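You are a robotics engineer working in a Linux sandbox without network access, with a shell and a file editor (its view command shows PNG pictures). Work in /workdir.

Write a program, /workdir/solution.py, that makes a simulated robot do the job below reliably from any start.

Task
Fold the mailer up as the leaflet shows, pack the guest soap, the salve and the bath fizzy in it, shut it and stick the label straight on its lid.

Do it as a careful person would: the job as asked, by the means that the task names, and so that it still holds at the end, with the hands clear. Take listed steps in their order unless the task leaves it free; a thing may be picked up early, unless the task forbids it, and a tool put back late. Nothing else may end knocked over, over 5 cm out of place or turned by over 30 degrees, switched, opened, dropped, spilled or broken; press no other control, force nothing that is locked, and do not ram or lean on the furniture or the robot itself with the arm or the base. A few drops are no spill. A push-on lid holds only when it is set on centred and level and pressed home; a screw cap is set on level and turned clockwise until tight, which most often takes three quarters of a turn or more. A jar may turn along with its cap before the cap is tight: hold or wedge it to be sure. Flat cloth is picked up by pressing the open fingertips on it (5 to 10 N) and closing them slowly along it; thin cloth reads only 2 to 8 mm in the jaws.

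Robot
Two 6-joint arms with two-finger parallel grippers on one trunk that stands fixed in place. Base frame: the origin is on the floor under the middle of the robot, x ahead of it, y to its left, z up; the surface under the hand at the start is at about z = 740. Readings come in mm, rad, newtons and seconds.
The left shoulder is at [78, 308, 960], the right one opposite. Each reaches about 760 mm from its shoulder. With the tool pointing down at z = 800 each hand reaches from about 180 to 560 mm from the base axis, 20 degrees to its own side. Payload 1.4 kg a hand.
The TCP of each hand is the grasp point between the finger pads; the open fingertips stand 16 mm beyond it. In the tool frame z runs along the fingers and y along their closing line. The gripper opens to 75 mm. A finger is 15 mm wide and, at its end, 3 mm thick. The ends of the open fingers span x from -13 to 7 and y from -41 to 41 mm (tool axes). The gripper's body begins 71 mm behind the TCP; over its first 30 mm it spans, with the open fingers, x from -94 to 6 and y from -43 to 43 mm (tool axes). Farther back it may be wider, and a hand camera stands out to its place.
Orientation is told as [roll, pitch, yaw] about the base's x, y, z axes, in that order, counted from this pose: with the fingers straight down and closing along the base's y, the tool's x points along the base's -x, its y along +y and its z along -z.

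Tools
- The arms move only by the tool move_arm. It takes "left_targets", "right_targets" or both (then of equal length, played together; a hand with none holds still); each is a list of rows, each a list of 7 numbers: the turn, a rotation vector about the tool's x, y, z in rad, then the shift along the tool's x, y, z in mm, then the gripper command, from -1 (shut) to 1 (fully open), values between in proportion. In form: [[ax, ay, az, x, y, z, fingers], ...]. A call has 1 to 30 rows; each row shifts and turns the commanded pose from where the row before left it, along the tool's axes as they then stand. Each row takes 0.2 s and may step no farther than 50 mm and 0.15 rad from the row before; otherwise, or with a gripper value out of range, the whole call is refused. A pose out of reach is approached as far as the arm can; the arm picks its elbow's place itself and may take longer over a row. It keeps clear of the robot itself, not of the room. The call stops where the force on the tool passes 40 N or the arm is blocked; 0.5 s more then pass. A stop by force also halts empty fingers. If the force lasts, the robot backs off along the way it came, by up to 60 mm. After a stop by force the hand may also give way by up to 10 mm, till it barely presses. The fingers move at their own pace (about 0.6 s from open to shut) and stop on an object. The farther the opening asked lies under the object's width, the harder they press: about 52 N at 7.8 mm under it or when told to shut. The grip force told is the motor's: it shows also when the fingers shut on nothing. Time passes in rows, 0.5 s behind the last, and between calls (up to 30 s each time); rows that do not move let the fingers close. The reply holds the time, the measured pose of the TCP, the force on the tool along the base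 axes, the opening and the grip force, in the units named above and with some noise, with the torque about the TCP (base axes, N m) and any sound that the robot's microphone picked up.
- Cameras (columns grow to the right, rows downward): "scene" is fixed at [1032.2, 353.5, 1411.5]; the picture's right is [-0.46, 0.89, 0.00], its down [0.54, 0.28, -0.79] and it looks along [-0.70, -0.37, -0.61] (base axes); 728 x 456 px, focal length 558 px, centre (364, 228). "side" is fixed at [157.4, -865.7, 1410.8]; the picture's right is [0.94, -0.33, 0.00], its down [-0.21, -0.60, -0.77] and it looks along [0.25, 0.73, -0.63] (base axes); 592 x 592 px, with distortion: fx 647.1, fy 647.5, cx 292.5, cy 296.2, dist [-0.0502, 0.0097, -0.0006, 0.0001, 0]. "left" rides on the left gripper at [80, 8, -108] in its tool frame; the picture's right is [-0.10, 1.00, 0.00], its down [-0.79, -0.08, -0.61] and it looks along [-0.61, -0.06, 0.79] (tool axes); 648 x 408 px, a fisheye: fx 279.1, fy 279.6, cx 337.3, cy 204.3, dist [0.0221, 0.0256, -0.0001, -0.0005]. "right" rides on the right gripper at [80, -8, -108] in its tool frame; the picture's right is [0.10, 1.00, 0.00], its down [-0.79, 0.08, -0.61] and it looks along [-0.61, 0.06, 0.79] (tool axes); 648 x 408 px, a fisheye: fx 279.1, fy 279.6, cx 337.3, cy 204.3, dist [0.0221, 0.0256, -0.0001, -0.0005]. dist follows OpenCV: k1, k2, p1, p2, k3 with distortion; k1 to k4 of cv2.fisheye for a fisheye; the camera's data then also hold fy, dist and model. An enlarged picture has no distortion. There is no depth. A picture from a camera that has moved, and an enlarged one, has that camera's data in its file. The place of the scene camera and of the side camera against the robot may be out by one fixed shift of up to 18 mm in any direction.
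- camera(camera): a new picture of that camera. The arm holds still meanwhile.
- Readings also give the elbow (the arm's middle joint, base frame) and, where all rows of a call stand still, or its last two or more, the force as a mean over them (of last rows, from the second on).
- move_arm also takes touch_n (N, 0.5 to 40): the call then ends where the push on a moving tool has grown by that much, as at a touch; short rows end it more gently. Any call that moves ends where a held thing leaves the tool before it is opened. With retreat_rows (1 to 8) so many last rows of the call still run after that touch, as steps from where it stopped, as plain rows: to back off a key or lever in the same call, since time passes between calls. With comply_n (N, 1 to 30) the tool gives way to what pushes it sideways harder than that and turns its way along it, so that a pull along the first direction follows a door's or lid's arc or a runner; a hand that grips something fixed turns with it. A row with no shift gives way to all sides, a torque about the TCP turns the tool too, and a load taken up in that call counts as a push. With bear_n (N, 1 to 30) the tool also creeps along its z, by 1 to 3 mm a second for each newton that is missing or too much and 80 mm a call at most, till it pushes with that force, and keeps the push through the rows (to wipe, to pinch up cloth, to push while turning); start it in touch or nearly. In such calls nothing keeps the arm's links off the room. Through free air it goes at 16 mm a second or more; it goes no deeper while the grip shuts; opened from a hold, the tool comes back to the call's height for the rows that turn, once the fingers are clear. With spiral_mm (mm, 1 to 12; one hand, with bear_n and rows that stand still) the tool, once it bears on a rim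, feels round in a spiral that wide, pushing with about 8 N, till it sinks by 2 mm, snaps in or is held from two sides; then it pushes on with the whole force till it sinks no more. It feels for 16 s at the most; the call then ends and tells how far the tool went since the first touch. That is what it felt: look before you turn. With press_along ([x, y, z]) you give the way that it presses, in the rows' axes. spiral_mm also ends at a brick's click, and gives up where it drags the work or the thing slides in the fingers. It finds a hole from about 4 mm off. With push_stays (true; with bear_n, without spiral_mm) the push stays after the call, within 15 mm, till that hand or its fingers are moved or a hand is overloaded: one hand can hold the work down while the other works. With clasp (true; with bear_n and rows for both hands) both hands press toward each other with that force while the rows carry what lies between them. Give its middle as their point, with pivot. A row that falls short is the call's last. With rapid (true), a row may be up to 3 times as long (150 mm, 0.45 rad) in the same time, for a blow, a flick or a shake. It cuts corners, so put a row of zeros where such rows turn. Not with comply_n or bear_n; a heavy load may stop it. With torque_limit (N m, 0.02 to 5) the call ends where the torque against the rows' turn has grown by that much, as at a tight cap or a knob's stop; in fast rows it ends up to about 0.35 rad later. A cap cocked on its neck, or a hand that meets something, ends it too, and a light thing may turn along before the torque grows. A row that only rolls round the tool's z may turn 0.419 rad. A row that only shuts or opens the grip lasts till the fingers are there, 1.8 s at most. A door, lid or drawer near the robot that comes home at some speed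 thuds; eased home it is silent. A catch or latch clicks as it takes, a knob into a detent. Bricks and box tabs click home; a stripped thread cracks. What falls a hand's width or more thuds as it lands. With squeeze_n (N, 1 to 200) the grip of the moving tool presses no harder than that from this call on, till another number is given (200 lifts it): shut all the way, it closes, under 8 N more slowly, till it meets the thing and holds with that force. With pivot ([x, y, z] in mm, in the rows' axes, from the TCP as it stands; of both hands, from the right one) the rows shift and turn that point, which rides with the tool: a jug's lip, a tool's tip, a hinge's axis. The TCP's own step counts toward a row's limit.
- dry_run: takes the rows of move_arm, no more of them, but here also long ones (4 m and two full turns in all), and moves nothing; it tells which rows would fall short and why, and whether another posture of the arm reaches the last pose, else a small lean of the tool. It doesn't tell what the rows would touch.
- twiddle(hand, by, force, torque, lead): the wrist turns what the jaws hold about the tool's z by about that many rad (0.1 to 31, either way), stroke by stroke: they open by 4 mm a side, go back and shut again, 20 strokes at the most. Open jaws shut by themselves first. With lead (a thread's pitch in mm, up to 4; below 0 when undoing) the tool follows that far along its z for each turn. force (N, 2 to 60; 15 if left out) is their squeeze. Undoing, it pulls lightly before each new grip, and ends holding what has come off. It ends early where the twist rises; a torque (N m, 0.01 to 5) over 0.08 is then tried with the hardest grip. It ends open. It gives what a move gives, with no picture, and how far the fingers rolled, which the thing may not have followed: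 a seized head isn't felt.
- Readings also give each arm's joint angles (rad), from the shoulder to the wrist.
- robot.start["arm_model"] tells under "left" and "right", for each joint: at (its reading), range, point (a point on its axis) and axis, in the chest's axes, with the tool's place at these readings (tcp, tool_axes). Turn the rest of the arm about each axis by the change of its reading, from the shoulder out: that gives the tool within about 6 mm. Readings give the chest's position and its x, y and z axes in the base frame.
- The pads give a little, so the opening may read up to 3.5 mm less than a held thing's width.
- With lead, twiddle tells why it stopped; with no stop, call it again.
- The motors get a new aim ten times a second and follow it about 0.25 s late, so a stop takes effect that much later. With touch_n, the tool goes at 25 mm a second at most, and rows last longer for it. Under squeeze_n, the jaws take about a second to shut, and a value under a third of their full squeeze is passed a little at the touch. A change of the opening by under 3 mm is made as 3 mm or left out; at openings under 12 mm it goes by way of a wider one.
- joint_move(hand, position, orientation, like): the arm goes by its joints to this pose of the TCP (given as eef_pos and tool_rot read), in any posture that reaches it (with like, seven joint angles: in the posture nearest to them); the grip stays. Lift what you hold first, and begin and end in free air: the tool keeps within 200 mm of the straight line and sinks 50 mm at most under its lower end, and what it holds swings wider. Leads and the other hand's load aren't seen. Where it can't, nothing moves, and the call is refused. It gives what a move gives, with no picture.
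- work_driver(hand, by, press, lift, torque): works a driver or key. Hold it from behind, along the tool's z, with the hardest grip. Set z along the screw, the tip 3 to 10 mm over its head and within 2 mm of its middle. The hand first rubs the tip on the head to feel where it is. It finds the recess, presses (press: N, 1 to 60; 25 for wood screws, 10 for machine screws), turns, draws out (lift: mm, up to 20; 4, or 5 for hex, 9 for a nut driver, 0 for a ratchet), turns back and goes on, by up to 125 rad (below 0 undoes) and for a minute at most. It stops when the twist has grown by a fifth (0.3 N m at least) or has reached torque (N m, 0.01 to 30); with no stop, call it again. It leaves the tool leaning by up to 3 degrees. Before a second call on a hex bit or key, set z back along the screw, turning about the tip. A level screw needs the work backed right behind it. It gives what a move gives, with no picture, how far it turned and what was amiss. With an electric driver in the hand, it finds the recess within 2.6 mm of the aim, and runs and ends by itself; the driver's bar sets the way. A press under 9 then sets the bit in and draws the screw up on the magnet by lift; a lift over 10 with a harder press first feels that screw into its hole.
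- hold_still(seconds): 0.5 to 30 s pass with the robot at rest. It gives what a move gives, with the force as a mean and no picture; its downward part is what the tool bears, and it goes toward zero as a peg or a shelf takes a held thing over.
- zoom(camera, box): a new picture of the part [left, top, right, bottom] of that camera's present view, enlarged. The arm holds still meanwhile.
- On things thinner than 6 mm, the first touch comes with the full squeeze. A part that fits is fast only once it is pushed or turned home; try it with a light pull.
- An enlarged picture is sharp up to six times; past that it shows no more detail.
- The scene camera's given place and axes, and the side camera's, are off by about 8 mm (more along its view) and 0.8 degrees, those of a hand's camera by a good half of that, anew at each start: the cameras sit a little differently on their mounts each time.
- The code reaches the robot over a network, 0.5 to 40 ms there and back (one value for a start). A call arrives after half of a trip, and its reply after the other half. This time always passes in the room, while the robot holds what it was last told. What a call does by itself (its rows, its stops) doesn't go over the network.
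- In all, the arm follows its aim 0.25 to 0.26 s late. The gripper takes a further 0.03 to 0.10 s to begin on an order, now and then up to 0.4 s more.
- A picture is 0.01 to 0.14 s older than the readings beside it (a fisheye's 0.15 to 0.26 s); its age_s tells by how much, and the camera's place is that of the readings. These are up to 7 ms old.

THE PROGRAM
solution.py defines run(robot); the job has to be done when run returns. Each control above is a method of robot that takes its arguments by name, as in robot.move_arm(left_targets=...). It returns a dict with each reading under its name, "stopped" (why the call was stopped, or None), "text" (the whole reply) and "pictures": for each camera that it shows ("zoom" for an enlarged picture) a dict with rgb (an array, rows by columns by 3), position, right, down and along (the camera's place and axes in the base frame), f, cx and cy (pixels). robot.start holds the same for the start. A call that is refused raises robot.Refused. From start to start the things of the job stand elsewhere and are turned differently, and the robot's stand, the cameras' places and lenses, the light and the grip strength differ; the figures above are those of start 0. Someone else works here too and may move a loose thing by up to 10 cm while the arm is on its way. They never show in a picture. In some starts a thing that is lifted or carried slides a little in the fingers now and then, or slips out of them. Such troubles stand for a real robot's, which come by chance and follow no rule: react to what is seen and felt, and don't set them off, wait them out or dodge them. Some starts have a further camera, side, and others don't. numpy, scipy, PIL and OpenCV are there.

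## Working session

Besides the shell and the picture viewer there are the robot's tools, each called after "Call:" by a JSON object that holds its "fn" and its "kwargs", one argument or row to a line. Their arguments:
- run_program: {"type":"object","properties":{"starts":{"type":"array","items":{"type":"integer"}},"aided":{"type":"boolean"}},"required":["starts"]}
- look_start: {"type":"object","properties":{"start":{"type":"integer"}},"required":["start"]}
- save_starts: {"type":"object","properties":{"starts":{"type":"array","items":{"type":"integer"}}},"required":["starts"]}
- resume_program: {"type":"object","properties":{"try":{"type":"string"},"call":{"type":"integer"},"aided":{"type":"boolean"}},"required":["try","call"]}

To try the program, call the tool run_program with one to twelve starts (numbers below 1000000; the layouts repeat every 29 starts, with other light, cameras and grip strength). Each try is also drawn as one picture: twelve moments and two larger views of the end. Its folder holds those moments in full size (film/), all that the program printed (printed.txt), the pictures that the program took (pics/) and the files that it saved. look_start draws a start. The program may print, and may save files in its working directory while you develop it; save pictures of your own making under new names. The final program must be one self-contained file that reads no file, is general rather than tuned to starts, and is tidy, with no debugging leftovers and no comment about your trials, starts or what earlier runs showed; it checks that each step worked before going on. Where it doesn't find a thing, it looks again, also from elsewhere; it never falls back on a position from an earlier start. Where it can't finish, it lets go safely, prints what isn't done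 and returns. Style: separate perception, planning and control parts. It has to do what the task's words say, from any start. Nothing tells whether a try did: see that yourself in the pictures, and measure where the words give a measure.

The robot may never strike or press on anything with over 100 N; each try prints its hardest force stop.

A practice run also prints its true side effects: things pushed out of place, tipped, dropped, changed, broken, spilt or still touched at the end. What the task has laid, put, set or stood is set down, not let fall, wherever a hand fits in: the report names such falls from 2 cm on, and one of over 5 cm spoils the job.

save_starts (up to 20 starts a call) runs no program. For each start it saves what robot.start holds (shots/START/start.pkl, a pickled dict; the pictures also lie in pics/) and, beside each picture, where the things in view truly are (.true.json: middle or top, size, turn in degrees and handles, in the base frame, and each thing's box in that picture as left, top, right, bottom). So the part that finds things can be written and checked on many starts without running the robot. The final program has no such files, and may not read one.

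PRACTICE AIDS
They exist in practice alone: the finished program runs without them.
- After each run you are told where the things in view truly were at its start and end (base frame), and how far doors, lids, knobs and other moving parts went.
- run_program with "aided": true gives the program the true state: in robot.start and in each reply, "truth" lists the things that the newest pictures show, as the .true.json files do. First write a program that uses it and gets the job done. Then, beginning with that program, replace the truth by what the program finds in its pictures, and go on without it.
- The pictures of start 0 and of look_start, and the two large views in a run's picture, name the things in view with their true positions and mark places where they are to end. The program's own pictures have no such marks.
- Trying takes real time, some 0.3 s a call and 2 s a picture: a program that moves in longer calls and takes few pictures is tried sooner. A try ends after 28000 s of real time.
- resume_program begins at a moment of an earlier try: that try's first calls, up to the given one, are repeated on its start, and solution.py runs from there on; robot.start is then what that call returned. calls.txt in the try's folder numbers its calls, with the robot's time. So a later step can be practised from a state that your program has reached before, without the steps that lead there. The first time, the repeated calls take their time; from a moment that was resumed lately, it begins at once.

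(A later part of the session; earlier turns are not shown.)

```bash
cd /workdir && cat src/40_plan.py src/42_room.py src/48_places.py src/47_pack.py src/46_goods.py
```

```text
# ======================================================================================
# Planning
# ======================================================================================

OVERFOLD = 142.0    # card that is held this far over springs back to nearly square
SETTING_TIME = 5.0  # s for which a crease is held bent
DRAG_EXCESS = 1.15  # fingertips creep on the card that they drag
THRUST = 12.0       # N against a cut edge, so that friction can lift it
ELBOW_ROOM = 25.0   # what an arm keeps free around it on its way
FORK = 40.0         # opening of a hand that has one finger under a panel and one over it


def sprung_back(degrees):
    """Where a crease comes to rest after it was held at this angle."""
    return 0.61 * degrees - 3.5


def grip(position, heading=-90.0, lean=(0.0, 0.0)):
    """A fingertip pose.

    With the fingers straight down, `heading` is the direction (degrees from X) in which the
    camera stands out; the hand is then leant over its tips by `lean` degrees towards X and Y.
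    """
    upright = np.array([[cosd(heading), sind(heading), 0], [sind(heading), -cosd(heading), 0],
                        [0, 0, -1]]).T
    return pose(position, rotation(np.radians([-lean[1], lean[0], 0])) @ upright)


def rest_pose(hand):
    return grip((290, -SIDE[hand] * 310, TABLE_Z + 220), 180)


def survey_poses(hand, blank):
    """Varied poses from which a hand's camera sees most of the flat blank."""
    side = SIDE[hand]
    x, y, _ = apply(blank, (0, 30, 0))
    frame = on_table(np.clip(x, 320, 420), y, -90)
    wishes = [(0, 30, 150, 0, (0, 0)), (60, 20, 105, 0, (40, 0)), (90, -10, 105, 60, (35, -10)),
              (0, -10, 115, 110, (10, 10)), (-40, 10, 105, 50, (-15, 0)), (0, 40, 110, 10, (0, -25)),
              (90, 30, 105, -50, (15, -10)), (60, 0, 110, -30, (20, 20)), (-30, 10, 105, 20, (30, 10))]
    poses = []
    for aside, ahead, up, turn, lean in wishes:
        for back in range(0, 200, 20):
            wish = frame @ grip((side * (aside + back), ahead - 0.6 * back, up), -90 + side * turn,
                                (side * lean[0], lean[1]))
            if joint_margin(hand, wish) > 0.2:
                poses.append(wish)
                break
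    return poses


def viewing_pose(room, hand, point, obstacles, height=150):
    """A pose, about this far over the table, from which a hand's camera looks down on a point."""
    def merit(choice):
        back, turn, pitch = choice
        tip = tip_for(*choice)
        space = min(room.margin(hand, tip), gap_between(arm_balls(hand, joint_angles(hand, tip), 0.0), obstacles))
        off_axis = np.degrees(np.arccos(unit(apply(inverse(tip), point) - (85, 0, -124)) @ (-0.3, 0, 0.95)))
        return 3 * min(space, 25) - back / 10 - abs(turn) / 10 - max(off_axis - 8, 0)

    def tip_for(back, turn, pitch):
        heading = homeward + turn
        direction = np.array([cosd(heading), sind(heading)])
        return grip((*point[:2] + back * direction, TABLE_Z + height), heading, pitch * direction)

    homeward = np.degrees(np.arctan2(*(SHOULDER * (1, SIDE[hand], 1) - point)[1::-1]))
    return tip_for(*max(itertools.product(range(-40, 241, 40), (0, -45, 45, -90, 90), range(-20, 31, 10)), key=merit))


HAND_BALLS = np.array([(86, -8, -131, 21), (40, -8, -135, 8), (-50, 0, -58, 14), (-44, 0, -135, 30),
                       (-44, 0, -175, 34), *((x, y, -92, 14) for x in (-84, -44, -4) for y in (-33, 33))])
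FINGER_BALLS = np.array([(0, 0, -5, 6), (-6, 0, -18, 11), (-4, 4, -38, 10), (-29, 4, -38, 10), (-6, 10, -62, 14),
                         (-42, 8, -60, 14), (-75, 10, -74, 14)])


def arm_balls(hand, angles, opening=None, bare=0.0):
    """Balls (x, y, z, radius) that fill an arm; with an opening also its fingers, but for `bare` mm."""
    tip, joints, axes = arm_chain(angles)
    balls = HAND_BALLS if opening is None else np.vstack(
        [HAND_BALLS] + [(FINGER_BALLS + (0, opening / 2, 0, 0)) * (1, side, 1, 1) for side in (-1, 1)])
    balls = balls[balls[:, 2] < -bare]
    forearm = joints[3] + np.outer((0, 60, 120, 180), rotation(FOREARM_BEND * axes[2]) @ unit(joints[2] - joints[3]))
    centres = np.vstack([apply(tip, balls[:, :3]), joints[4] - 58 * axes[4], joints[2], forearm])
    return np.c_[centres * (1, SIDE[hand], 1), np.r_[balls[:, 3], 38, 45, 46, 36, 36, 36]]


def mailer_points(angles):
    frames = panel_frames(angles)
    return np.vstack([apply(frames[name], panel.samples) for name, panel in PANELS.items()])


def mailer_balls(box, angles):
    """Small balls that cover the mailer."""
    return np.pad(apply(box, mailer_points(angles)), ((0, 0), (0, 1)), constant_values=CARD)


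def other_arm_balls(hand, tip, opening):
    """Balls round an arm as the other one has to see it: the robot keeps its arms well apart."""
    return arm_balls(hand, joint_angles(hand, tip), opening) + (0, 0, 0, 10)


def gap_between(balls, others):
    return (cdist(balls[:, :3], others[:, :3]) - balls[:, 3:] - others[:, 3]).min()


def box_distance(points, centre, half):
    beyond = np.abs(points - centre) - half
    return np.linalg.norm(np.maximum(beyond, 0), axis=-1) + np.minimum(beyond.max(-1), 0)


class Room:
    """What stands around the mailer, as blocks: each a frame, a middle in it and half its size."""

    def __init__(self):
        self.blocks = {"trunk": (np.eye(4), (0, 0, 821), (157, 440, 33)),
                       "unexplored": (on_table(0, 0, 0), 0, (2000, 2000, 70))}
        self.table_edge = 0.0

    def furnish(self, label, goods, leaflet):
        """The label lies on its feeder, and the goods on a tray beyond which the arms don't go."""
        soap, salve, fizzy = (goods[name][:2, 3] for name in GOODS)
        tray = on_table(*(0.4 * soap + 0.3 * salve + 0.3 * fizzy), np.degrees(np.arctan2(*(soap - fizzy)[::-1])) - 106)
        limit = max(410, *apply(tray, [(x, y, 0) for x in (-85, 85) for y in (-110, 110)])[:, 1] + 20)
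        self.blocks = {"trunk": self.blocks["trunk"], "tray": (tray, 0, (85, 110, 15)),
                       "leaflet": (leaflet @ turn_about((0, 0, 0), RIGHTWARD, -20), (0, 200, 0), (900, 200, 400)),
                       "beyond": (on_table(0, limit + 500, 0), 0, (2000, 500, 2000))}
        self.blocks |= {name: (goods[name], 0, size) for name, size in GOODS.items()}
        self.set_feeder(label)

    def set_feeder(self, label):
        self.blocks |= {"feeder": (label, (0, 38, -LABEL_HEIGHT), (60, 60, 76)), "label": (label, 0, (30, 45, 1))}

    def clearance(self, points):
        return np.min([box_distance((points - frame[:3, 3]) @ frame[:3, :3], middle, half)
                       for frame, middle, half in self.blocks.values()], 0)

    def free(self, balls):
        return (np.minimum(self.clearance(balls[:, :3]), balls[:, 2] - TABLE_Z) - balls[:, 3]).min()

    def margin(self, hand, tip, opening=None):
        """How much room (mm) an arm has at this pose; a degree to a joint's end counts as 2 mm."""
        angles = joint_angles(hand, tip)
        ends = 2 * np.degrees(np.r_[angles - JOINT_LOW, JOINT_HIGH - angles].min())
        if ends < 0:
            return ends - separation(as_right(hand, arm_chain(angles)[0]), tip)[0]
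        ends = min(ends, 10 + spare_reach(angles))
        if opening is not None:
            ends = min(ends, self.clearance(finger_edges(tip, opening)).min() + 10)
        return min(self.free(arm_balls(hand, angles)), ends)

    def route(self, hand, start, goal, opening, obstacles):
        """Poses on a short way through the joints' space that keeps off the room and the obstacles."""
        def clearance(angles):
            balls = arm_balls(hand, angles, opening)
            return min(self.free(balls), gap_between(balls, obstacles))

        def steps(*corners):
            return np.vstack([np.linspace(a, b, 2 + int(np.abs((b - a) * JOINT_LEVER).max() / 18))[1:]
                              for a, b in zip(corners, corners[1:])])

        first, last = (joint_angles(hand, within_reach(hand, tip)) for tip in (start, goal))
        at_first, at_last = clearance(first), clearance(last)
        detours = np.random.default_rng(0).normal(size=(150, 6)) * np.linspace(0, 160, 150)[:, None] / JOINT_LEVER
        best, shortfall = None, np.inf
        for detour in detours:
            way = steps(first, *(np.clip(first + share * (last - first) + detour, JOINT_LOW + 0.1, JOINT_HIGH - 0.05)
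                                 for share in (0.2, 0.8)), last)
            count, worst = np.arange(len(way)), 0.0
            wanted = np.minimum(ELBOW_ROOM, np.minimum(at_first + 2 * count, at_last + 2 * count[::-1]) - 2)
            for index in np.argsort(count % 5, kind="stable"):
                worst = max(worst, wanted[index] - clearance(way[index]))
                if worst >= shortfall:
                    break
            else:
                best, shortfall = way, worst
                if worst == 0:
                    break
        return [as_right(hand, arm_chain(angles)[0]) for angles in best[-3::-2][::-1]] + [goal]


def make_stages():
    """For each stage of the work: the mailer's shape, how much table it needs before its middle, and key waypoints."""
    def ends(*strokes):
        return [step for stroke in strokes for step in stroke[:2] + stroke[:1:-2]]

    walls = {"front": 87, "back": 87} | {f"{hand} {wall} ear": 90 for hand in HANDS for wall in ("front", "back")}
    sides = [walls | {f"{hand} {part}": 90 for hand in hands for part in ("outer", "top", "inner")}
             for hands in (["right"], HANDS)]
    wing = scoop_wing() + ends(raise_wing(), leave_wing(), roll_wing(), pressing_side(0))
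    flap = ends(*fold_ear("lid", 89, 160), clamp_tuck(), square_flap(91))
    return {
        "flat": ({}, 35, {"left": pin_down((30, 172), -45, (24, -24)),
                          "right": ends(brace_flap(), scoop_flap(), swing_lid((0, 55, 6), (82, 36, 6)))}),
        "walls": ({"back": 40}, 75, {"left": catch_front_wall() + [anchor_front_wall(104)],
                                     "right": ends(swing_lid((56, 32, 50), (108, -7, 50)), leave_flap((84, 0, 50)))}),
        "ears": ({"front": 87, "back": 50}, 75,
                 {"left": ends(*fold_ear("front", 87, 115), *fold_ear("back", 87, 115), take_ears()),
                  "right": ends(*fold_ear("front", 87, 142), *fold_ear("back", 52, 142), stand_back_wall(52))}),
        "right side": (walls, 65, {"left": take_ears(), "right": wing}),
        "left side": (sides[0], 65, {"left": wing, "right": [holding_side()]}),
        "packing": (sides[1], 65, {"left": [setting_down(*spot).but((0, 0, up)) for up in (0, 80)
                                            for spot in ((0, 33), (52, 10), (-52, 24))] + pressing_side(0),
                                   "right": [holding_side()]}),
        "lid": (sides[1], 75, {"left": flap,
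                               "right": flap + [holding_tuck(0, 80, 35)] + ends(roll_tuck()) + lower_lid()[2:6]}),
    }


STAGES = make_stages()


def room_for(room, stage, box):
    """The room (mm) that the mailer and the arms have at each key moment of a stage."""
    angles, footing, strokes = STAGES[stage]
    return np.array([1.5 * room.clearance(apply(box, mailer_points(angles))).min(),
                     2 * (box[0, 3] - room.table_edge - footing) + 20,
                     *(room.margin(hand, box @ step.pose, step.opening)
                       for hand, stroke in strokes.items() for step in for_hand(hand, stroke))])


def plan_place(room, box, stage, *later):
    """The place near the present one that suits a stage of the work, and if it can, later ones."""
    def want(stage, place):
        return np.linalg.norm(np.maximum(26 - room_for(room, stage, on_table(*place)), 0), 4)

    def cost(place, later=later):
        return (want(stage, place) ** 2 + sum(min(want(name, place), 30) for name in later) + (place[2] + 90) ** 2 / 10
                + np.linalg.norm(place - place_of(box)) / 6 + np.linalg.norm(place[:2] - (360, -40)) / 10)

    start = min((np.array([x, y, -90]) for x in range(260, 501, 40) for y in range(-200, 51, 25)),
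                key=lambda place: cost(place, ()))
    simplex = np.vstack([start, start + np.diag([20, 20, 4])])
    return on_table(*minimize(cost, start, method="Nelder-Mead",
                              options={"initial_simplex": simplex, "xatol": 2, "fatol": 2, "maxfev": 90}).x)


def step_towards(room, box, goal):
    """Where one drag can take the flat blank on its way to a goal, without pushing anything."""
    def merit(change):
        gap = min(room.clearance(apply(on_table(*start + share * change), points)).min() for share in (0.5, 1))
        return 10 * min(gap, 12) - np.linalg.norm((change - way) * (1, 1, 3))

    start, points = place_of(box), mailer_points({})
    way = place_of(goal) - start
    way *= min(1, 75 / (np.hypot(*way[:2]) + 1.3 * abs(way[2])))
    return on_table(*start + climb(merit, way, (8, 8, 3), 1))


LABEL_SPOT = pose((21, 0, 60))


def holding_label(tilt, slant, heading, opening=0.0):
    """Fingers round the near end of a label that lies at the origin; they bend that end up by `tilt`."""
    spot = np.array([slant / 4, -33, 0])
    flat = Waypoint(spot, heading, (0, -90), opening)
    return flat.but(pose=turn_about((0, -22, 0), RIGHTWARD, -tilt) @ turn_about(spot, -DOWN, slant) @ flat.pose)


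def hanging_label(hold):
    """The frame of the held label, which droops a little, in that of the fingertips."""
    return inverse(holding_label(6, *hold[1:]).pose)


def plan_label(room, label, box):
    """The room (mm) that the right arm has, and its holds on the label at the feeder and on the lid."""
    def best_hold(frame, *turn):
        def merit(tilt):
            step = holding_label(tilt, *turn)
            return min(22, *(room.margin("right", frame @ s.pose) for s in (step, step.but((0, -25, 5))))) - tilt / 4

        return max((merit(tilt), (tilt, *turn)) for tilt in range(24, 55, 6))

    options = [(best_hold(label, *turn), best_hold(box @ LABEL_SPOT, *turn))
               for turn in itertools.product(range(-40, 41, 10), (0, 180))]
    (first, take), (second, lay) = max(options, key=lambda holds: holds[0][0] + holds[1][0])
    return min(first + take[0] / 4, second + lay[0] / 4), take, lay


def take_label(hold):
    around = holding_label(*hold, 28).but((0, -2, -5))
    pinch = holding_label(*hold).but((0, 0, 2))
    return [around.but((0, -30, 8)), around, pinch, pinch, pinch.but((0, 0, 25)), pinch.but((0, -5, 75))]


def lay_label(hold):
    """The hanging label's far end meets the lid first, and the rest is rolled down from there."""
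    pinch = holding_label(*hold)
    origin = pinch.but(-pinch.pose[:3, 3] * (0, 1, 1))
    stroke = [origin.but((0, 45 - 77.5 * cosd(slope), 77.5 * sind(slope))) for slope in np.linspace(hold[0] + 16, 9, 6)]
    return [stroke[0].but((0, 0, 25)), *stroke]


def dab(y):
    """The left hand's fingertips press the label down at one spot."""
    touch = Waypoint(apply(LABEL_SPOT, (0, y, 1)) * (-1, 1, 1), -60, (28, 0))
    return [touch.but((0, 0, 10)), touch.but(force=10 * DOWN), touch.but(force=10 * DOWN), touch.but((0, 0, 10))]


def nudge():
    """A push on the end of the front wall turns the shut box a little."""
    touch = Waypoint((85, -62, 30), 0, (10, -20))
    return [touch.but(shift) for shift in ((0, -20, 60), (0, -15, 0), (0, 25, 0), (0, -10, 0), (0, -20, 60))]


BERTHS = ((0, (33, 33)), (54, (0, 20)), (-53, (16, 28)))   # x in the box, and the pitches that fit there
FINGER_OUTLINE = np.array([(0, -6, 6, 2.5), (29, -34, 6, 7.5), (57, -61, 6, 19), (70, -94, 6, 24)])
FINGER_EDGES = np.array([(x, y, -up) for a, b in zip(FINGER_OUTLINE, FINGER_OUTLINE[1:])
                         for up, rear, front, thickness in np.linspace(a, b, 5) for x in (rear, front) for y in (0, thickness)])


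def finger_edges(tip, opening):
    """Points along the edges of both fingers."""
    return apply(tip, np.vstack([(FINGER_EDGES + (0, opening / 2, 0)) * (1, side, 1) for side in (-1, 1)]))


def distance_from_good(points, name, frame):
    local = apply(inverse(frame), points)
    if name != "guest soap":
        local = np.c_[np.hypot(*local[:, :2].T), np.zeros(len(local)), local[:, 2]]
    return box_distance(local, 0, GOODS[name]).min()


def holding_good(foot, heading, pitch):
    """The fingertip pose for a good that stands at `foot`; the hand leans to its camera's side."""
    return grip(np.add(foot, (0, 0, 15)), heading, pitch * np.array([cosd(heading), sind(heading)])) @ pose((2, 0, 7))


def plan_pick(room, hand, name, goods, pitches, obstacles):
    """The fingertip pose of the best hold on a good, and the nearest pitch within `pitches`."""
    def option(heading, pitch):
        tip, allowed = goods[name] @ holding_good((0, 0, 0), heading, pitch), np.clip(pitch, *pitches)
        space = min(12, room.margin(hand, tip) / 2, room.margin(hand, pose((0, 0, 70)) @ tip) / 2)
        if space > 0:
            space = min(space, gap_between(arm_balls(hand, joint_angles(hand, tip), 70), obstacles),
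                        *(distance_from_good(finger_edges(tip, 70), *good) for good in goods.items() if good[0] != name))
        return min(space, 4 * space - 12) - abs(pitch - allowed) / 4 - abs(pitch) / 100, tip, allowed

    return max((option(heading, pitch) for heading in range(0, 360, 180 if name == "guest soap" else 15)
                for pitch in range(-10, 51, 5)), key=lambda choice: choice[0])[1:]


def reachable_pitches(room, hand, box, x, pitches):
    """That part of a berth's range of pitches which leaves the arm most room."""
    choices = np.linspace(*pitches, 7)
    space = np.array([min(20, *(room.margin(hand, box @ step.pose) for step in
                                for_hand(hand, [setting_down(x, pitch).but((0, 0, up)) for up in (0, 80)])))
                      for pitch in choices])
    return choices[space > space.max() - 2][[0, -1]]


def setting_down(x, pitch):
    """The soap goes in the middle and a tin at either side, tipped so that the wrist clears the lid."""
    if x == 0:
        return Waypoint((0, 0, 0), 0).but(pose=holding_good((0, 4, CARD), -90, pitch))
    foot = np.array([x, 8, CARD + 4])
    return Waypoint((0, 0, 0), 0).but(pose=turn_about(foot, RIGHTWARD, 10) @ holding_good(foot, 0, pitch))
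```

```bash
cd /workdir && cat src/45_folds.py
```

```text
# The strokes below are laid out in the box frame for the right hand; `for_hand` mirrors them.

class Waypoint:
    """Where a hand is to be, how far open, and with what force (N) it is to push there.

    With `finger`, the position is that of the inner face of the finger that lies in that direction.
    """

    def __init__(self, position, heading, lean=(0, 0), opening=0.0, force=(0, 0, 0), finger=None):
        self.pose = grip(position, heading, lean)
        if finger is not None:
            self.pose = self.pose @ pose((0, -np.sign(self.pose[:3, 1] @ finger) * opening / 2, 0))
        self.opening = opening
        self.force = np.array(force, float)

    def but(self, shift=(0, 0, 0), back=0.0, **changes):
        """A copy that is shifted, drawn back along the fingers, or otherwise changed."""
        result = copy.copy(self)
        vars(result).update(changes)
        result.pose = pose(shift) @ result.pose @ pose((0, 0, -back))
        return result

    def against(self, direction, newtons=0.0):
        """A copy whose fingertips' foremost corner in that direction, not their middle, is there."""
        reach = np.abs(np.asarray(direction) @ self.pose[:3, :2]) @ (TIP_WIDTH / 2, TIP_THICKNESS)
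        return self.but(-reach * np.asarray(direction), force=newtons * np.asarray(direction))


def for_hand(hand, stroke):
    if hand == "right":
        return stroke
    flip = np.diag([-1.0, 1.0, 1.0, 1.0])
    return [step.but(pose=flip @ step.pose @ MIRROR, force=flip[:3, :3] @ step.force) for step in stroke]


def placed(frame, stroke):
    return [step.but(pose=frame @ step.pose) for step in stroke]


def pushing_panel(name, spot, angles, heading, lean, newtons=0.0):
    """Shut fingertips on the outer face of a panel, at a spot given as in the flat blank."""
    frame = panel_frames(angles)[name]
    return Waypoint(apply(frame, (*spot, 0)), heading, lean).against(frame[:3, 2], newtons)


def pin_down(spot, heading, lean, against=(0, 0)):
    """A fingertip comes down on the flat card and keeps it from sliding."""
    touch = Waypoint((*spot, CARD), heading, lean).against(DOWN)
    stroke = [touch.but((0, 0, 70)), touch.but((0, 0, 6)), touch.but(force=15 * DOWN)]
    return stroke + any(against) * [touch.but(force=20 * DOWN + 6 * np.array([*against, 0]))]


def plan_pin(room, hand, box, spots, obstacles, against=(0, 0)):
    """The most upright pin, on the earliest of these spots, that leaves the arm enough room."""
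    def merit(choice):
        rank, heading, *lean = choice
        above, low = (box @ step.pose for step in for_hand(hand, pin_down(spots[rank], heading, lean)[:2]))
        angles = joint_angles(hand, low)
        space = min(room.margin(hand, above), room.margin(hand, low), gap_between(arm_balls(hand, angles), obstacles),
                    gap_between(arm_balls(hand, angles, 0.0, 30), obstacles) + 8)
        return min(space, 22) - 0.1 * np.hypot(*lean) - 0.01 * abs(heading) - 2 * rank

    rank, heading, *lean = max(itertools.product(range(len(spots)), range(-90, 31, 15), range(0, 49, 8),
                                                        range(-32, 9, 8)), key=merit)
    return pin_down(spots[rank], heading, lean, against)


def drag(hand, motion, spot, heading, *lean):
    """A fingertip presses on the mailer and takes part in this motion of it over the table."""
    touch = Waypoint(spot, heading, lean).against(DOWN)
    way = place_of(motion) * (SIDE[hand], 1, SIDE[hand]) * DRAG_EXCESS
    poses = [moved(np.eye(4), *share * way) @ touch.pose for share in np.linspace(0, 1, 5)]
    pull = 7 * (DOWN + 0.5 * unit(poses[-1][:3, 3] - poses[0][:3, 3]))
    end = touch.but(pose=poses[-1])
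    return ([touch.but((0, 0, 70)), touch.but((0, 0, 6)), touch.but(force=7 * DOWN)]
            + [touch.but(pose=p, force=pull) for p in poses] + [end.but((0, 0, 6)), end.but((0, 0, 80))])


def plan_drag(room, box, goal):
    """For each hand, its stroke in a drag by both; the farther apart they press, the better the blank turns."""
    def options(hand, spot):
        for heading, *lean in itertools.product(range(-120, 1, 30), (-12, 0, 12, 25), (-25, -10, 8, 24)):
            stroke = drag(hand, inverse(box) @ goal, (*spot, CARD), heading, *lean)
            tips = [box @ step.pose for step in for_hand(hand, stroke[:2] + stroke[-2:])]
            space = min(25, *(room.margin(hand, tip, 0.0) for tip in tips))
            yield (space - np.hypot(*lean) / 10 + spot[0] / 12, stroke,
                   [arm_balls(hand, joint_angles(hand, tip), 0.0) for tip in tips[1:3]])

    def best(hand):
        return [option for spot in ((195, 0), (140, 0), (120, 85), (72, 20), (72, 170))
                for option in sorted(options(hand, spot), key=lambda option: -option[0])[:8]]

    left, right = max(itertools.product(*map(best, HANDS)),
                      key=lambda pair: pair[0][0] + pair[1][0] + min(35, *map(gap_between, pair[0][2], pair[1][2])))
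    return {"left": left[1], "right": right[1]}


def bracing_flap(angle, thrust=THRUST, press=0.0):
    """One finger presses against the flap's cut edge, so that friction takes the flap along."""
    along = cosd(angle) * RIGHTWARD - sind(angle) * DOWN
    return Waypoint((87, 172, 0.5) + 48 * along, -90, (11, 0), FORK, press * DOWN - thrust * along, finger=RIGHTWARD)


def brace_flap():
    """The fingertip, firmly on the table, slides up to the flat flap."""
    beside = bracing_flap(0, 0).but((4, 0, 0))
    return [beside.but((0, 0, 60)), beside.but((0, 0, 5)), *3 * [beside.but(force=13 * DOWN)],
            *(bracing_flap(0, thrust, 13) for thrust in (3, 6, 9, THRUST))]


def lift_flap():
    """The strokes that bend the braced flap up, and that let it back."""
    return ([bracing_flap(0, THRUST, press) for press in range(12, 0, -1)] + [*map(bracing_flap, range(0, 46, 9))],
            [bracing_flap(34), bracing_flap(22), bracing_flap(18, 4), bracing_flap(18, -2)])


def scoop_flap():
    """One finger goes in under the bent-up flap."""
    def fork(x, z, lean):
        return Waypoint((x, 175, z), -90, (lean, 0), FORK, finger=RIGHTWARD)

    return [fork(146, 20, 25), fork(143, 3, 35), fork(124, 3, 38), fork(112, 11, 40), fork(103, 16, 40)]


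def holding_flap(wall, flap, slant, opening=0.0, newtons=0.0):
    """Fingers round a lid flap; at no slant they come from the side, at 90 degrees from the tuck."""
    spot = np.array([107, 175, CARD / 2])
    frames = panel_frames({"back": wall, "right flap": flap})
    flat = Waypoint(spot, -90, (90, 0), opening, newtons * frames["back"][:3, 2])
    return flat.but(pose=frames["right flap"] @ turn_about(spot, (0, 0, 1), slant) @ flat.pose)


def swing_lid(start, end, opening=0.0, effort=1 / 36):
    """The hand on the flap goes from one (wall, flap, slant) to another."""
    return [holding_flap(*hold, opening, effort * hold[0]) for hold in np.linspace(start, end, 8)]


def has_room(room, hand, box, stroke, least=14):
    return all(room.margin(hand, box @ step.pose) > least for step in for_hand(hand, stroke))


def plan_heave(room, hand, box, goal):
    """The holds with which a hand takes the flat lid, bends it up, lets it rest and, at `goal`, leans it back."""
    for wall, slant, flap in itertools.product(range(94, 50, -4), range(-10, 55, 4), range(40, -1, -8)):
        bent = np.array([wall, flap, slant])
        if has_room(room, hand, box, [holding_flap(*bent)]):
            for flat in ((0, first, slant) for first in range(50, 66, 5)):
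                slack, leant = (flat + (bent - flat) * (sprung_back(wall) - less) / wall for less in (0, 25))
                slack[1] = 25
                if (has_room(room, hand, box, swing_lid(flat, bent))
                        and has_room(room, hand, goal, swing_lid(slack, leant))):
                    return flat, bent, slack, leant
    raise Failure("the lid's flap is out of reach")


def plan_second_heave(room, hand, box):
    """The holds with which a hand takes the half-raised lid, bends it over, flattens the flap and lets it rest."""
    for wall, last, slant, flap in itertools.product(range(116, 80, -4), range(76, 89, 4), range(22, 51, 4), (24, 32, 40)):
        start, bent, slack = (56, flap, slant), (wall, -7, slant), (last, 0, slant)
        if has_room(room, hand, box, leave_flap(slack) + swing_lid(bent, slack) + swing_lid(start, bent), 10):
            return start, bent, slack
    raise Failure("the back wall can't be bent over here")


def leave_flap(hold):
    return [holding_flap(*hold, 50).but(back=back) for back in (0, 45)]


def catch_front_wall():
    """One finger presses the raised wall down to a known height, the other goes in under its edge."""
    def fork(y, z, opening, lean=25):
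        return Waypoint((66, y, z), 0, (10, -lean), opening, finger=FORWARD)

    return [fork(-124, 85, 65), fork(-126, 17, 48), fork(-100, 12, 44), fork(-96, 17, 24), fork(-82, 32, 8),
            fork(-74, 38, 0)]


def holding_front(angle, radius=36.0, opening=0.0, x=60.0, slant=34.0):
    """Fingers that pinch the front wall from above, their tips `radius` from its crease."""
    spot = np.array([x, -56.5 - radius, CARD / 2])
    flat = Waypoint(spot, 0, (0, -90), opening)
    return flat.but(pose=panel_frames({"front": angle})["front"] @ turn_about(spot, (0, 0, 1), slant) @ flat.pose)


def anchor_front_wall(angle):
    """The half-raised wall is held down on the table, by a hand that leans away from the lid."""
    return holding_front(angle, 42, 0, 66, 14).but(force=4 * DOWN)


def pushing_front_ear(wall, ear):
    heading, *lean = (np.interp(ear, (-25, 142), ends) for ends in ((-45, 0), (30, 16), (-5, 0)))
    return pushing_panel("right front ear", (133, -84), {"front": wall, "right front ear": ear}, heading, lean,
                         max(ear, 0) / 75)


def pushing_back_ear(wall, ear, name="right back ear", spot=(134, 89)):
    heading, *lean = (np.interp(ear, (-25, 50, 142), values) for values in
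                      ((-95, -78, -10 - 1.3 * wall), (38, 38, 46), (30 - 0.4 * wall, -30, -30)))
    return pushing_panel(name, spot, {"back": wall, name: ear}, heading, lean, max(ear, 0) / 75)


def pushing_flap(wall, flap):
    step = pushing_back_ear(wall, flap, "right flap", (124, 178))
    return step.but(force=3.5 * step.force)


def fold_ear(name, wall, degrees):
    """The stroke that pushes a wall's ear or the lid's flap round, and the one that leaves it."""
    push = functools.partial({"front": pushing_front_ear, "back": pushing_back_ear, "lid": pushing_flap}[name], wall)
    approach = [(25, -15, 60)] if name == "front" else [(45, 0, 60), (25, 0, 5)]
    slack = sprung_back(degrees) - 25
    clear = push(slack).but((0, 0, 25), back=30)
    return ([*map(push(-25).but, approach), *map(push, np.linspace(-25, degrees, 9))],
            [*map(push, np.linspace(degrees, slack, 4)), clear, clear.but((30, 0, 50))])


def bridging_ears(wall, newtons=0.0):
    """The rear finger's slanting edge lies on the back ear's; with the wall up the other lies on the front ear's."""
    spot = apply(panel_frames({"back": wall, "right back ear": 90})["right back ear"], (138, 101, CARD / 2))
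    step = Waypoint(spot - (0, 4, 0), -180, (47, 0), 24, newtons * DOWN, finger=-FORWARD)
    return step.but(pose=step.pose @ pose((22, 0, 15)))


def stand_back_wall(wall):
    """The fingers follow the back ear down and forward, till they bear on both ears."""
    return [bridging_ears(wall).but((20, 0, 40)), bridging_ears(wall).but((0, 0, 5))] + [
        bridging_ears(angle, newtons) for angle, newtons in np.linspace((wall, 4), (87, 9), 5)] + [bridging_ears(87, 16)]


def holding_ears(opening=0.0):
    """Fingers that pinch the ends of both ears."""
    return Waypoint((95, 4, 6), -90, (0, -28), opening)


def take_ears():
    return [holding_ears(56).but(back=60), holding_ears(56), holding_ears(8), holding_ears()]


def inner_wall(outer, bend):
    return panel_frames({"right outer": outer, "right top": bend / 2, "right inner": bend / 2})["right inner"]


def holding_wing(outer, bend, opening=0.0):
    """Fingers that pinch the wing's free end."""
    flat = Waypoint((200, 0, CARD / 2), -90, (90, 0), opening)
    slant = turn_about(flat.pose[:3, 3], DOWN, outer / 3.5)
    return flat.but(pose=inner_wall(outer, bend) @ slant @ flat.pose, force=-RIGHTWARD * outer / 30)


def scoop_wing():
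    """One finger goes in under the wing's bent-up end."""
    def fork(x, z, lean):
        return Waypoint((x, 0, z), -90, (lean, 0), FORK, finger=RIGHTWARD)

    return [fork(230, 60, 28), fork(230, 12, 28), fork(204, 9, 34), fork(197, 16, 38),
            holding_wing(12, 42, 14), holding_wing(12, 42)]


def raise_wing():
    return [holding_wing(outer, bend) for outer, bend in np.linspace((12, 42), (92, 8), 7)]


def leave_wing():
    slack = holding_wing(56, 18).but(force=np.zeros(3))
    return [holding_wing(74, 14), slack, slack.but(opening=20), slack.but(back=32, opening=20)]


def roll_wing():
    """The inner finger pushes the wing up and over, till it stands between the fingers like a roof."""
    def lead(outer, bend, lean, opening, reach=35):
        return Waypoint(apply(inner_wall(outer, bend), (163 + reach, -22, 0)), -90, (lean, -21), opening,
                        finger=-RIGHTWARD)

    return [lead(35, 15, 20, 0, 74), lead(35, 15, 25, 0), lead(53, 22, 25, 30), lead(72, 45, 25, 55),
            lead(82, 70, 28, 58), lead(82, 100, 28, 58), lead(84, 108, 26, 48),
            lead(89, 120, 18, 40, 36), lead(90, 140, 5, 33, 39)]


def roll_wing_again():
    """The outer finger stands up a wing that has sprung open, and the roll goes on from there."""
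    rest = roll_wing()[5:]
    return [rest[0].but((42, 0, 60)), rest[0].but((42, 0, 6)), *rest]


def squeeze_wing():
    """The fingers close the roof into a double wall without dragging its tabs on the floor."""
    return [Waypoint((x, -22, z), -90, (lean, -21), opening, finger=-RIGHTWARD)
            for x, z, lean, opening in ((74, 20, -5, 29), (80, 22, -2, 22), (86, 24, 1, 15), (90, 24, 2, DOUBLE_WALL))]


def holding_side(newtons=0.0, rock=0.0):
    """Fingers that pinch a double wall and push it down."""
    return Waypoint((94.5, -22, 22), -90, (0, rock - 21), 0.0, newtons * DOWN)


def take_side():
    around = holding_side().but(opening=30)
    return [around.but(back=80), around, holding_side()]


def pressing_side(newtons):
    """Shut fingertips come down on top of a double wall."""
    touch = Waypoint((93, -10, 61), -30, (0, -8))
    return [touch.but((0, 0, 35)), touch.but((0, 0, 5)), touch.but(force=newtons * DOWN)]


def holding_tuck(lid, tuck, slant, radius=12.0, opening=0.0):
    """Fingers that pinch the tuck, their tips `radius` from its crease: below zero they clamp the lid, too."""
    spot = np.array([32, 223 + radius, CARD / 2])
    flat = Waypoint(spot, 0, (0, 90), opening)
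    frame = panel_frames({"back": 89, "lid": lid, "tuck": tuck})["tuck"]
    return flat.but(pose=frame @ turn_about(spot, DOWN, slant) @ flat.pose)


def clamp_tuck():
    around = holding_tuck(0, 0, 22, -12, 40)
    return [around.but(back=75), around, around.but(opening=0.0), around.but(opening=0.0, force=5 * DOWN)]


def straddling_tuck(lid, tuck, opening, lean):
    """The front finger is on the tuck, the other one behind the lid."""
    frame = panel_frames({"back": 89, "lid": lid, "tuck": tuck})["tuck"]
    return Waypoint(apply(frame, (36, 265, 0)), 0, (15, lean), opening, finger=FORWARD)


def with_lid(angle, stroke):
    """A stroke that is laid out for the upright lid, for one that is lowered by this angle."""
    return placed(turn_about((0, 56.5, 59.3), RIGHTWARD, angle), stroke)


def square_flap(angle):
    """Fingers pinch a folded flap from the front, below the tuck's way, and so set it to this angle."""
    around = holding_flap(89, angle, 22, 30).but((0, -8, -22))
    return [around.but(back=55), around, around.but(opening=0.0)]


def roll_tuck():
    """The front finger pushes the half-bent tuck round, till tuck and lid stand between the fingers like a roof."""
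    steps = [straddling_tuck(*step) for step in ((0, 44, 50, -28), (2, 70, 60, -24), (3, 100, 60, -18),
                                                 (3, 125, 55, -10), (3, 150, 35, -7))]
    return [steps[0].but((0, 8, 12), back=15), *steps]


def pressing_lid(lid, radius, opening=0.0, lean=0.0, newtons=0.0):
    """The rear finger is on the lid, `radius` from its hinge."""
    spot = apply(panel_frames({"back": 89, "lid": lid})["lid"], (30, 114.3 + radius, 0))
    return Waypoint(spot, 0, (12, lean), opening, newtons * DOWN, finger=-FORWARD)


def lower_lid():
    """The lid is swung down by that roof, and the tuck let go only once it is inside the front wall."""
    swing = [with_lid(angle, roll_tuck())[-1].but(force=3 * DOWN) for angle in (12, 28, 42)]
    return swing + [pressing_lid(*step) for step in (
        (62, 72, 32, -48, 3), (78, 72, 32, -46, 5), (79, 74, 33, -30, 5), (79, 76, 38, -14, 5), (80, 78, 48, 0, 5),
        (91, 80, 48, 0, 6), (91, 80, 48, 0, 22))]
```

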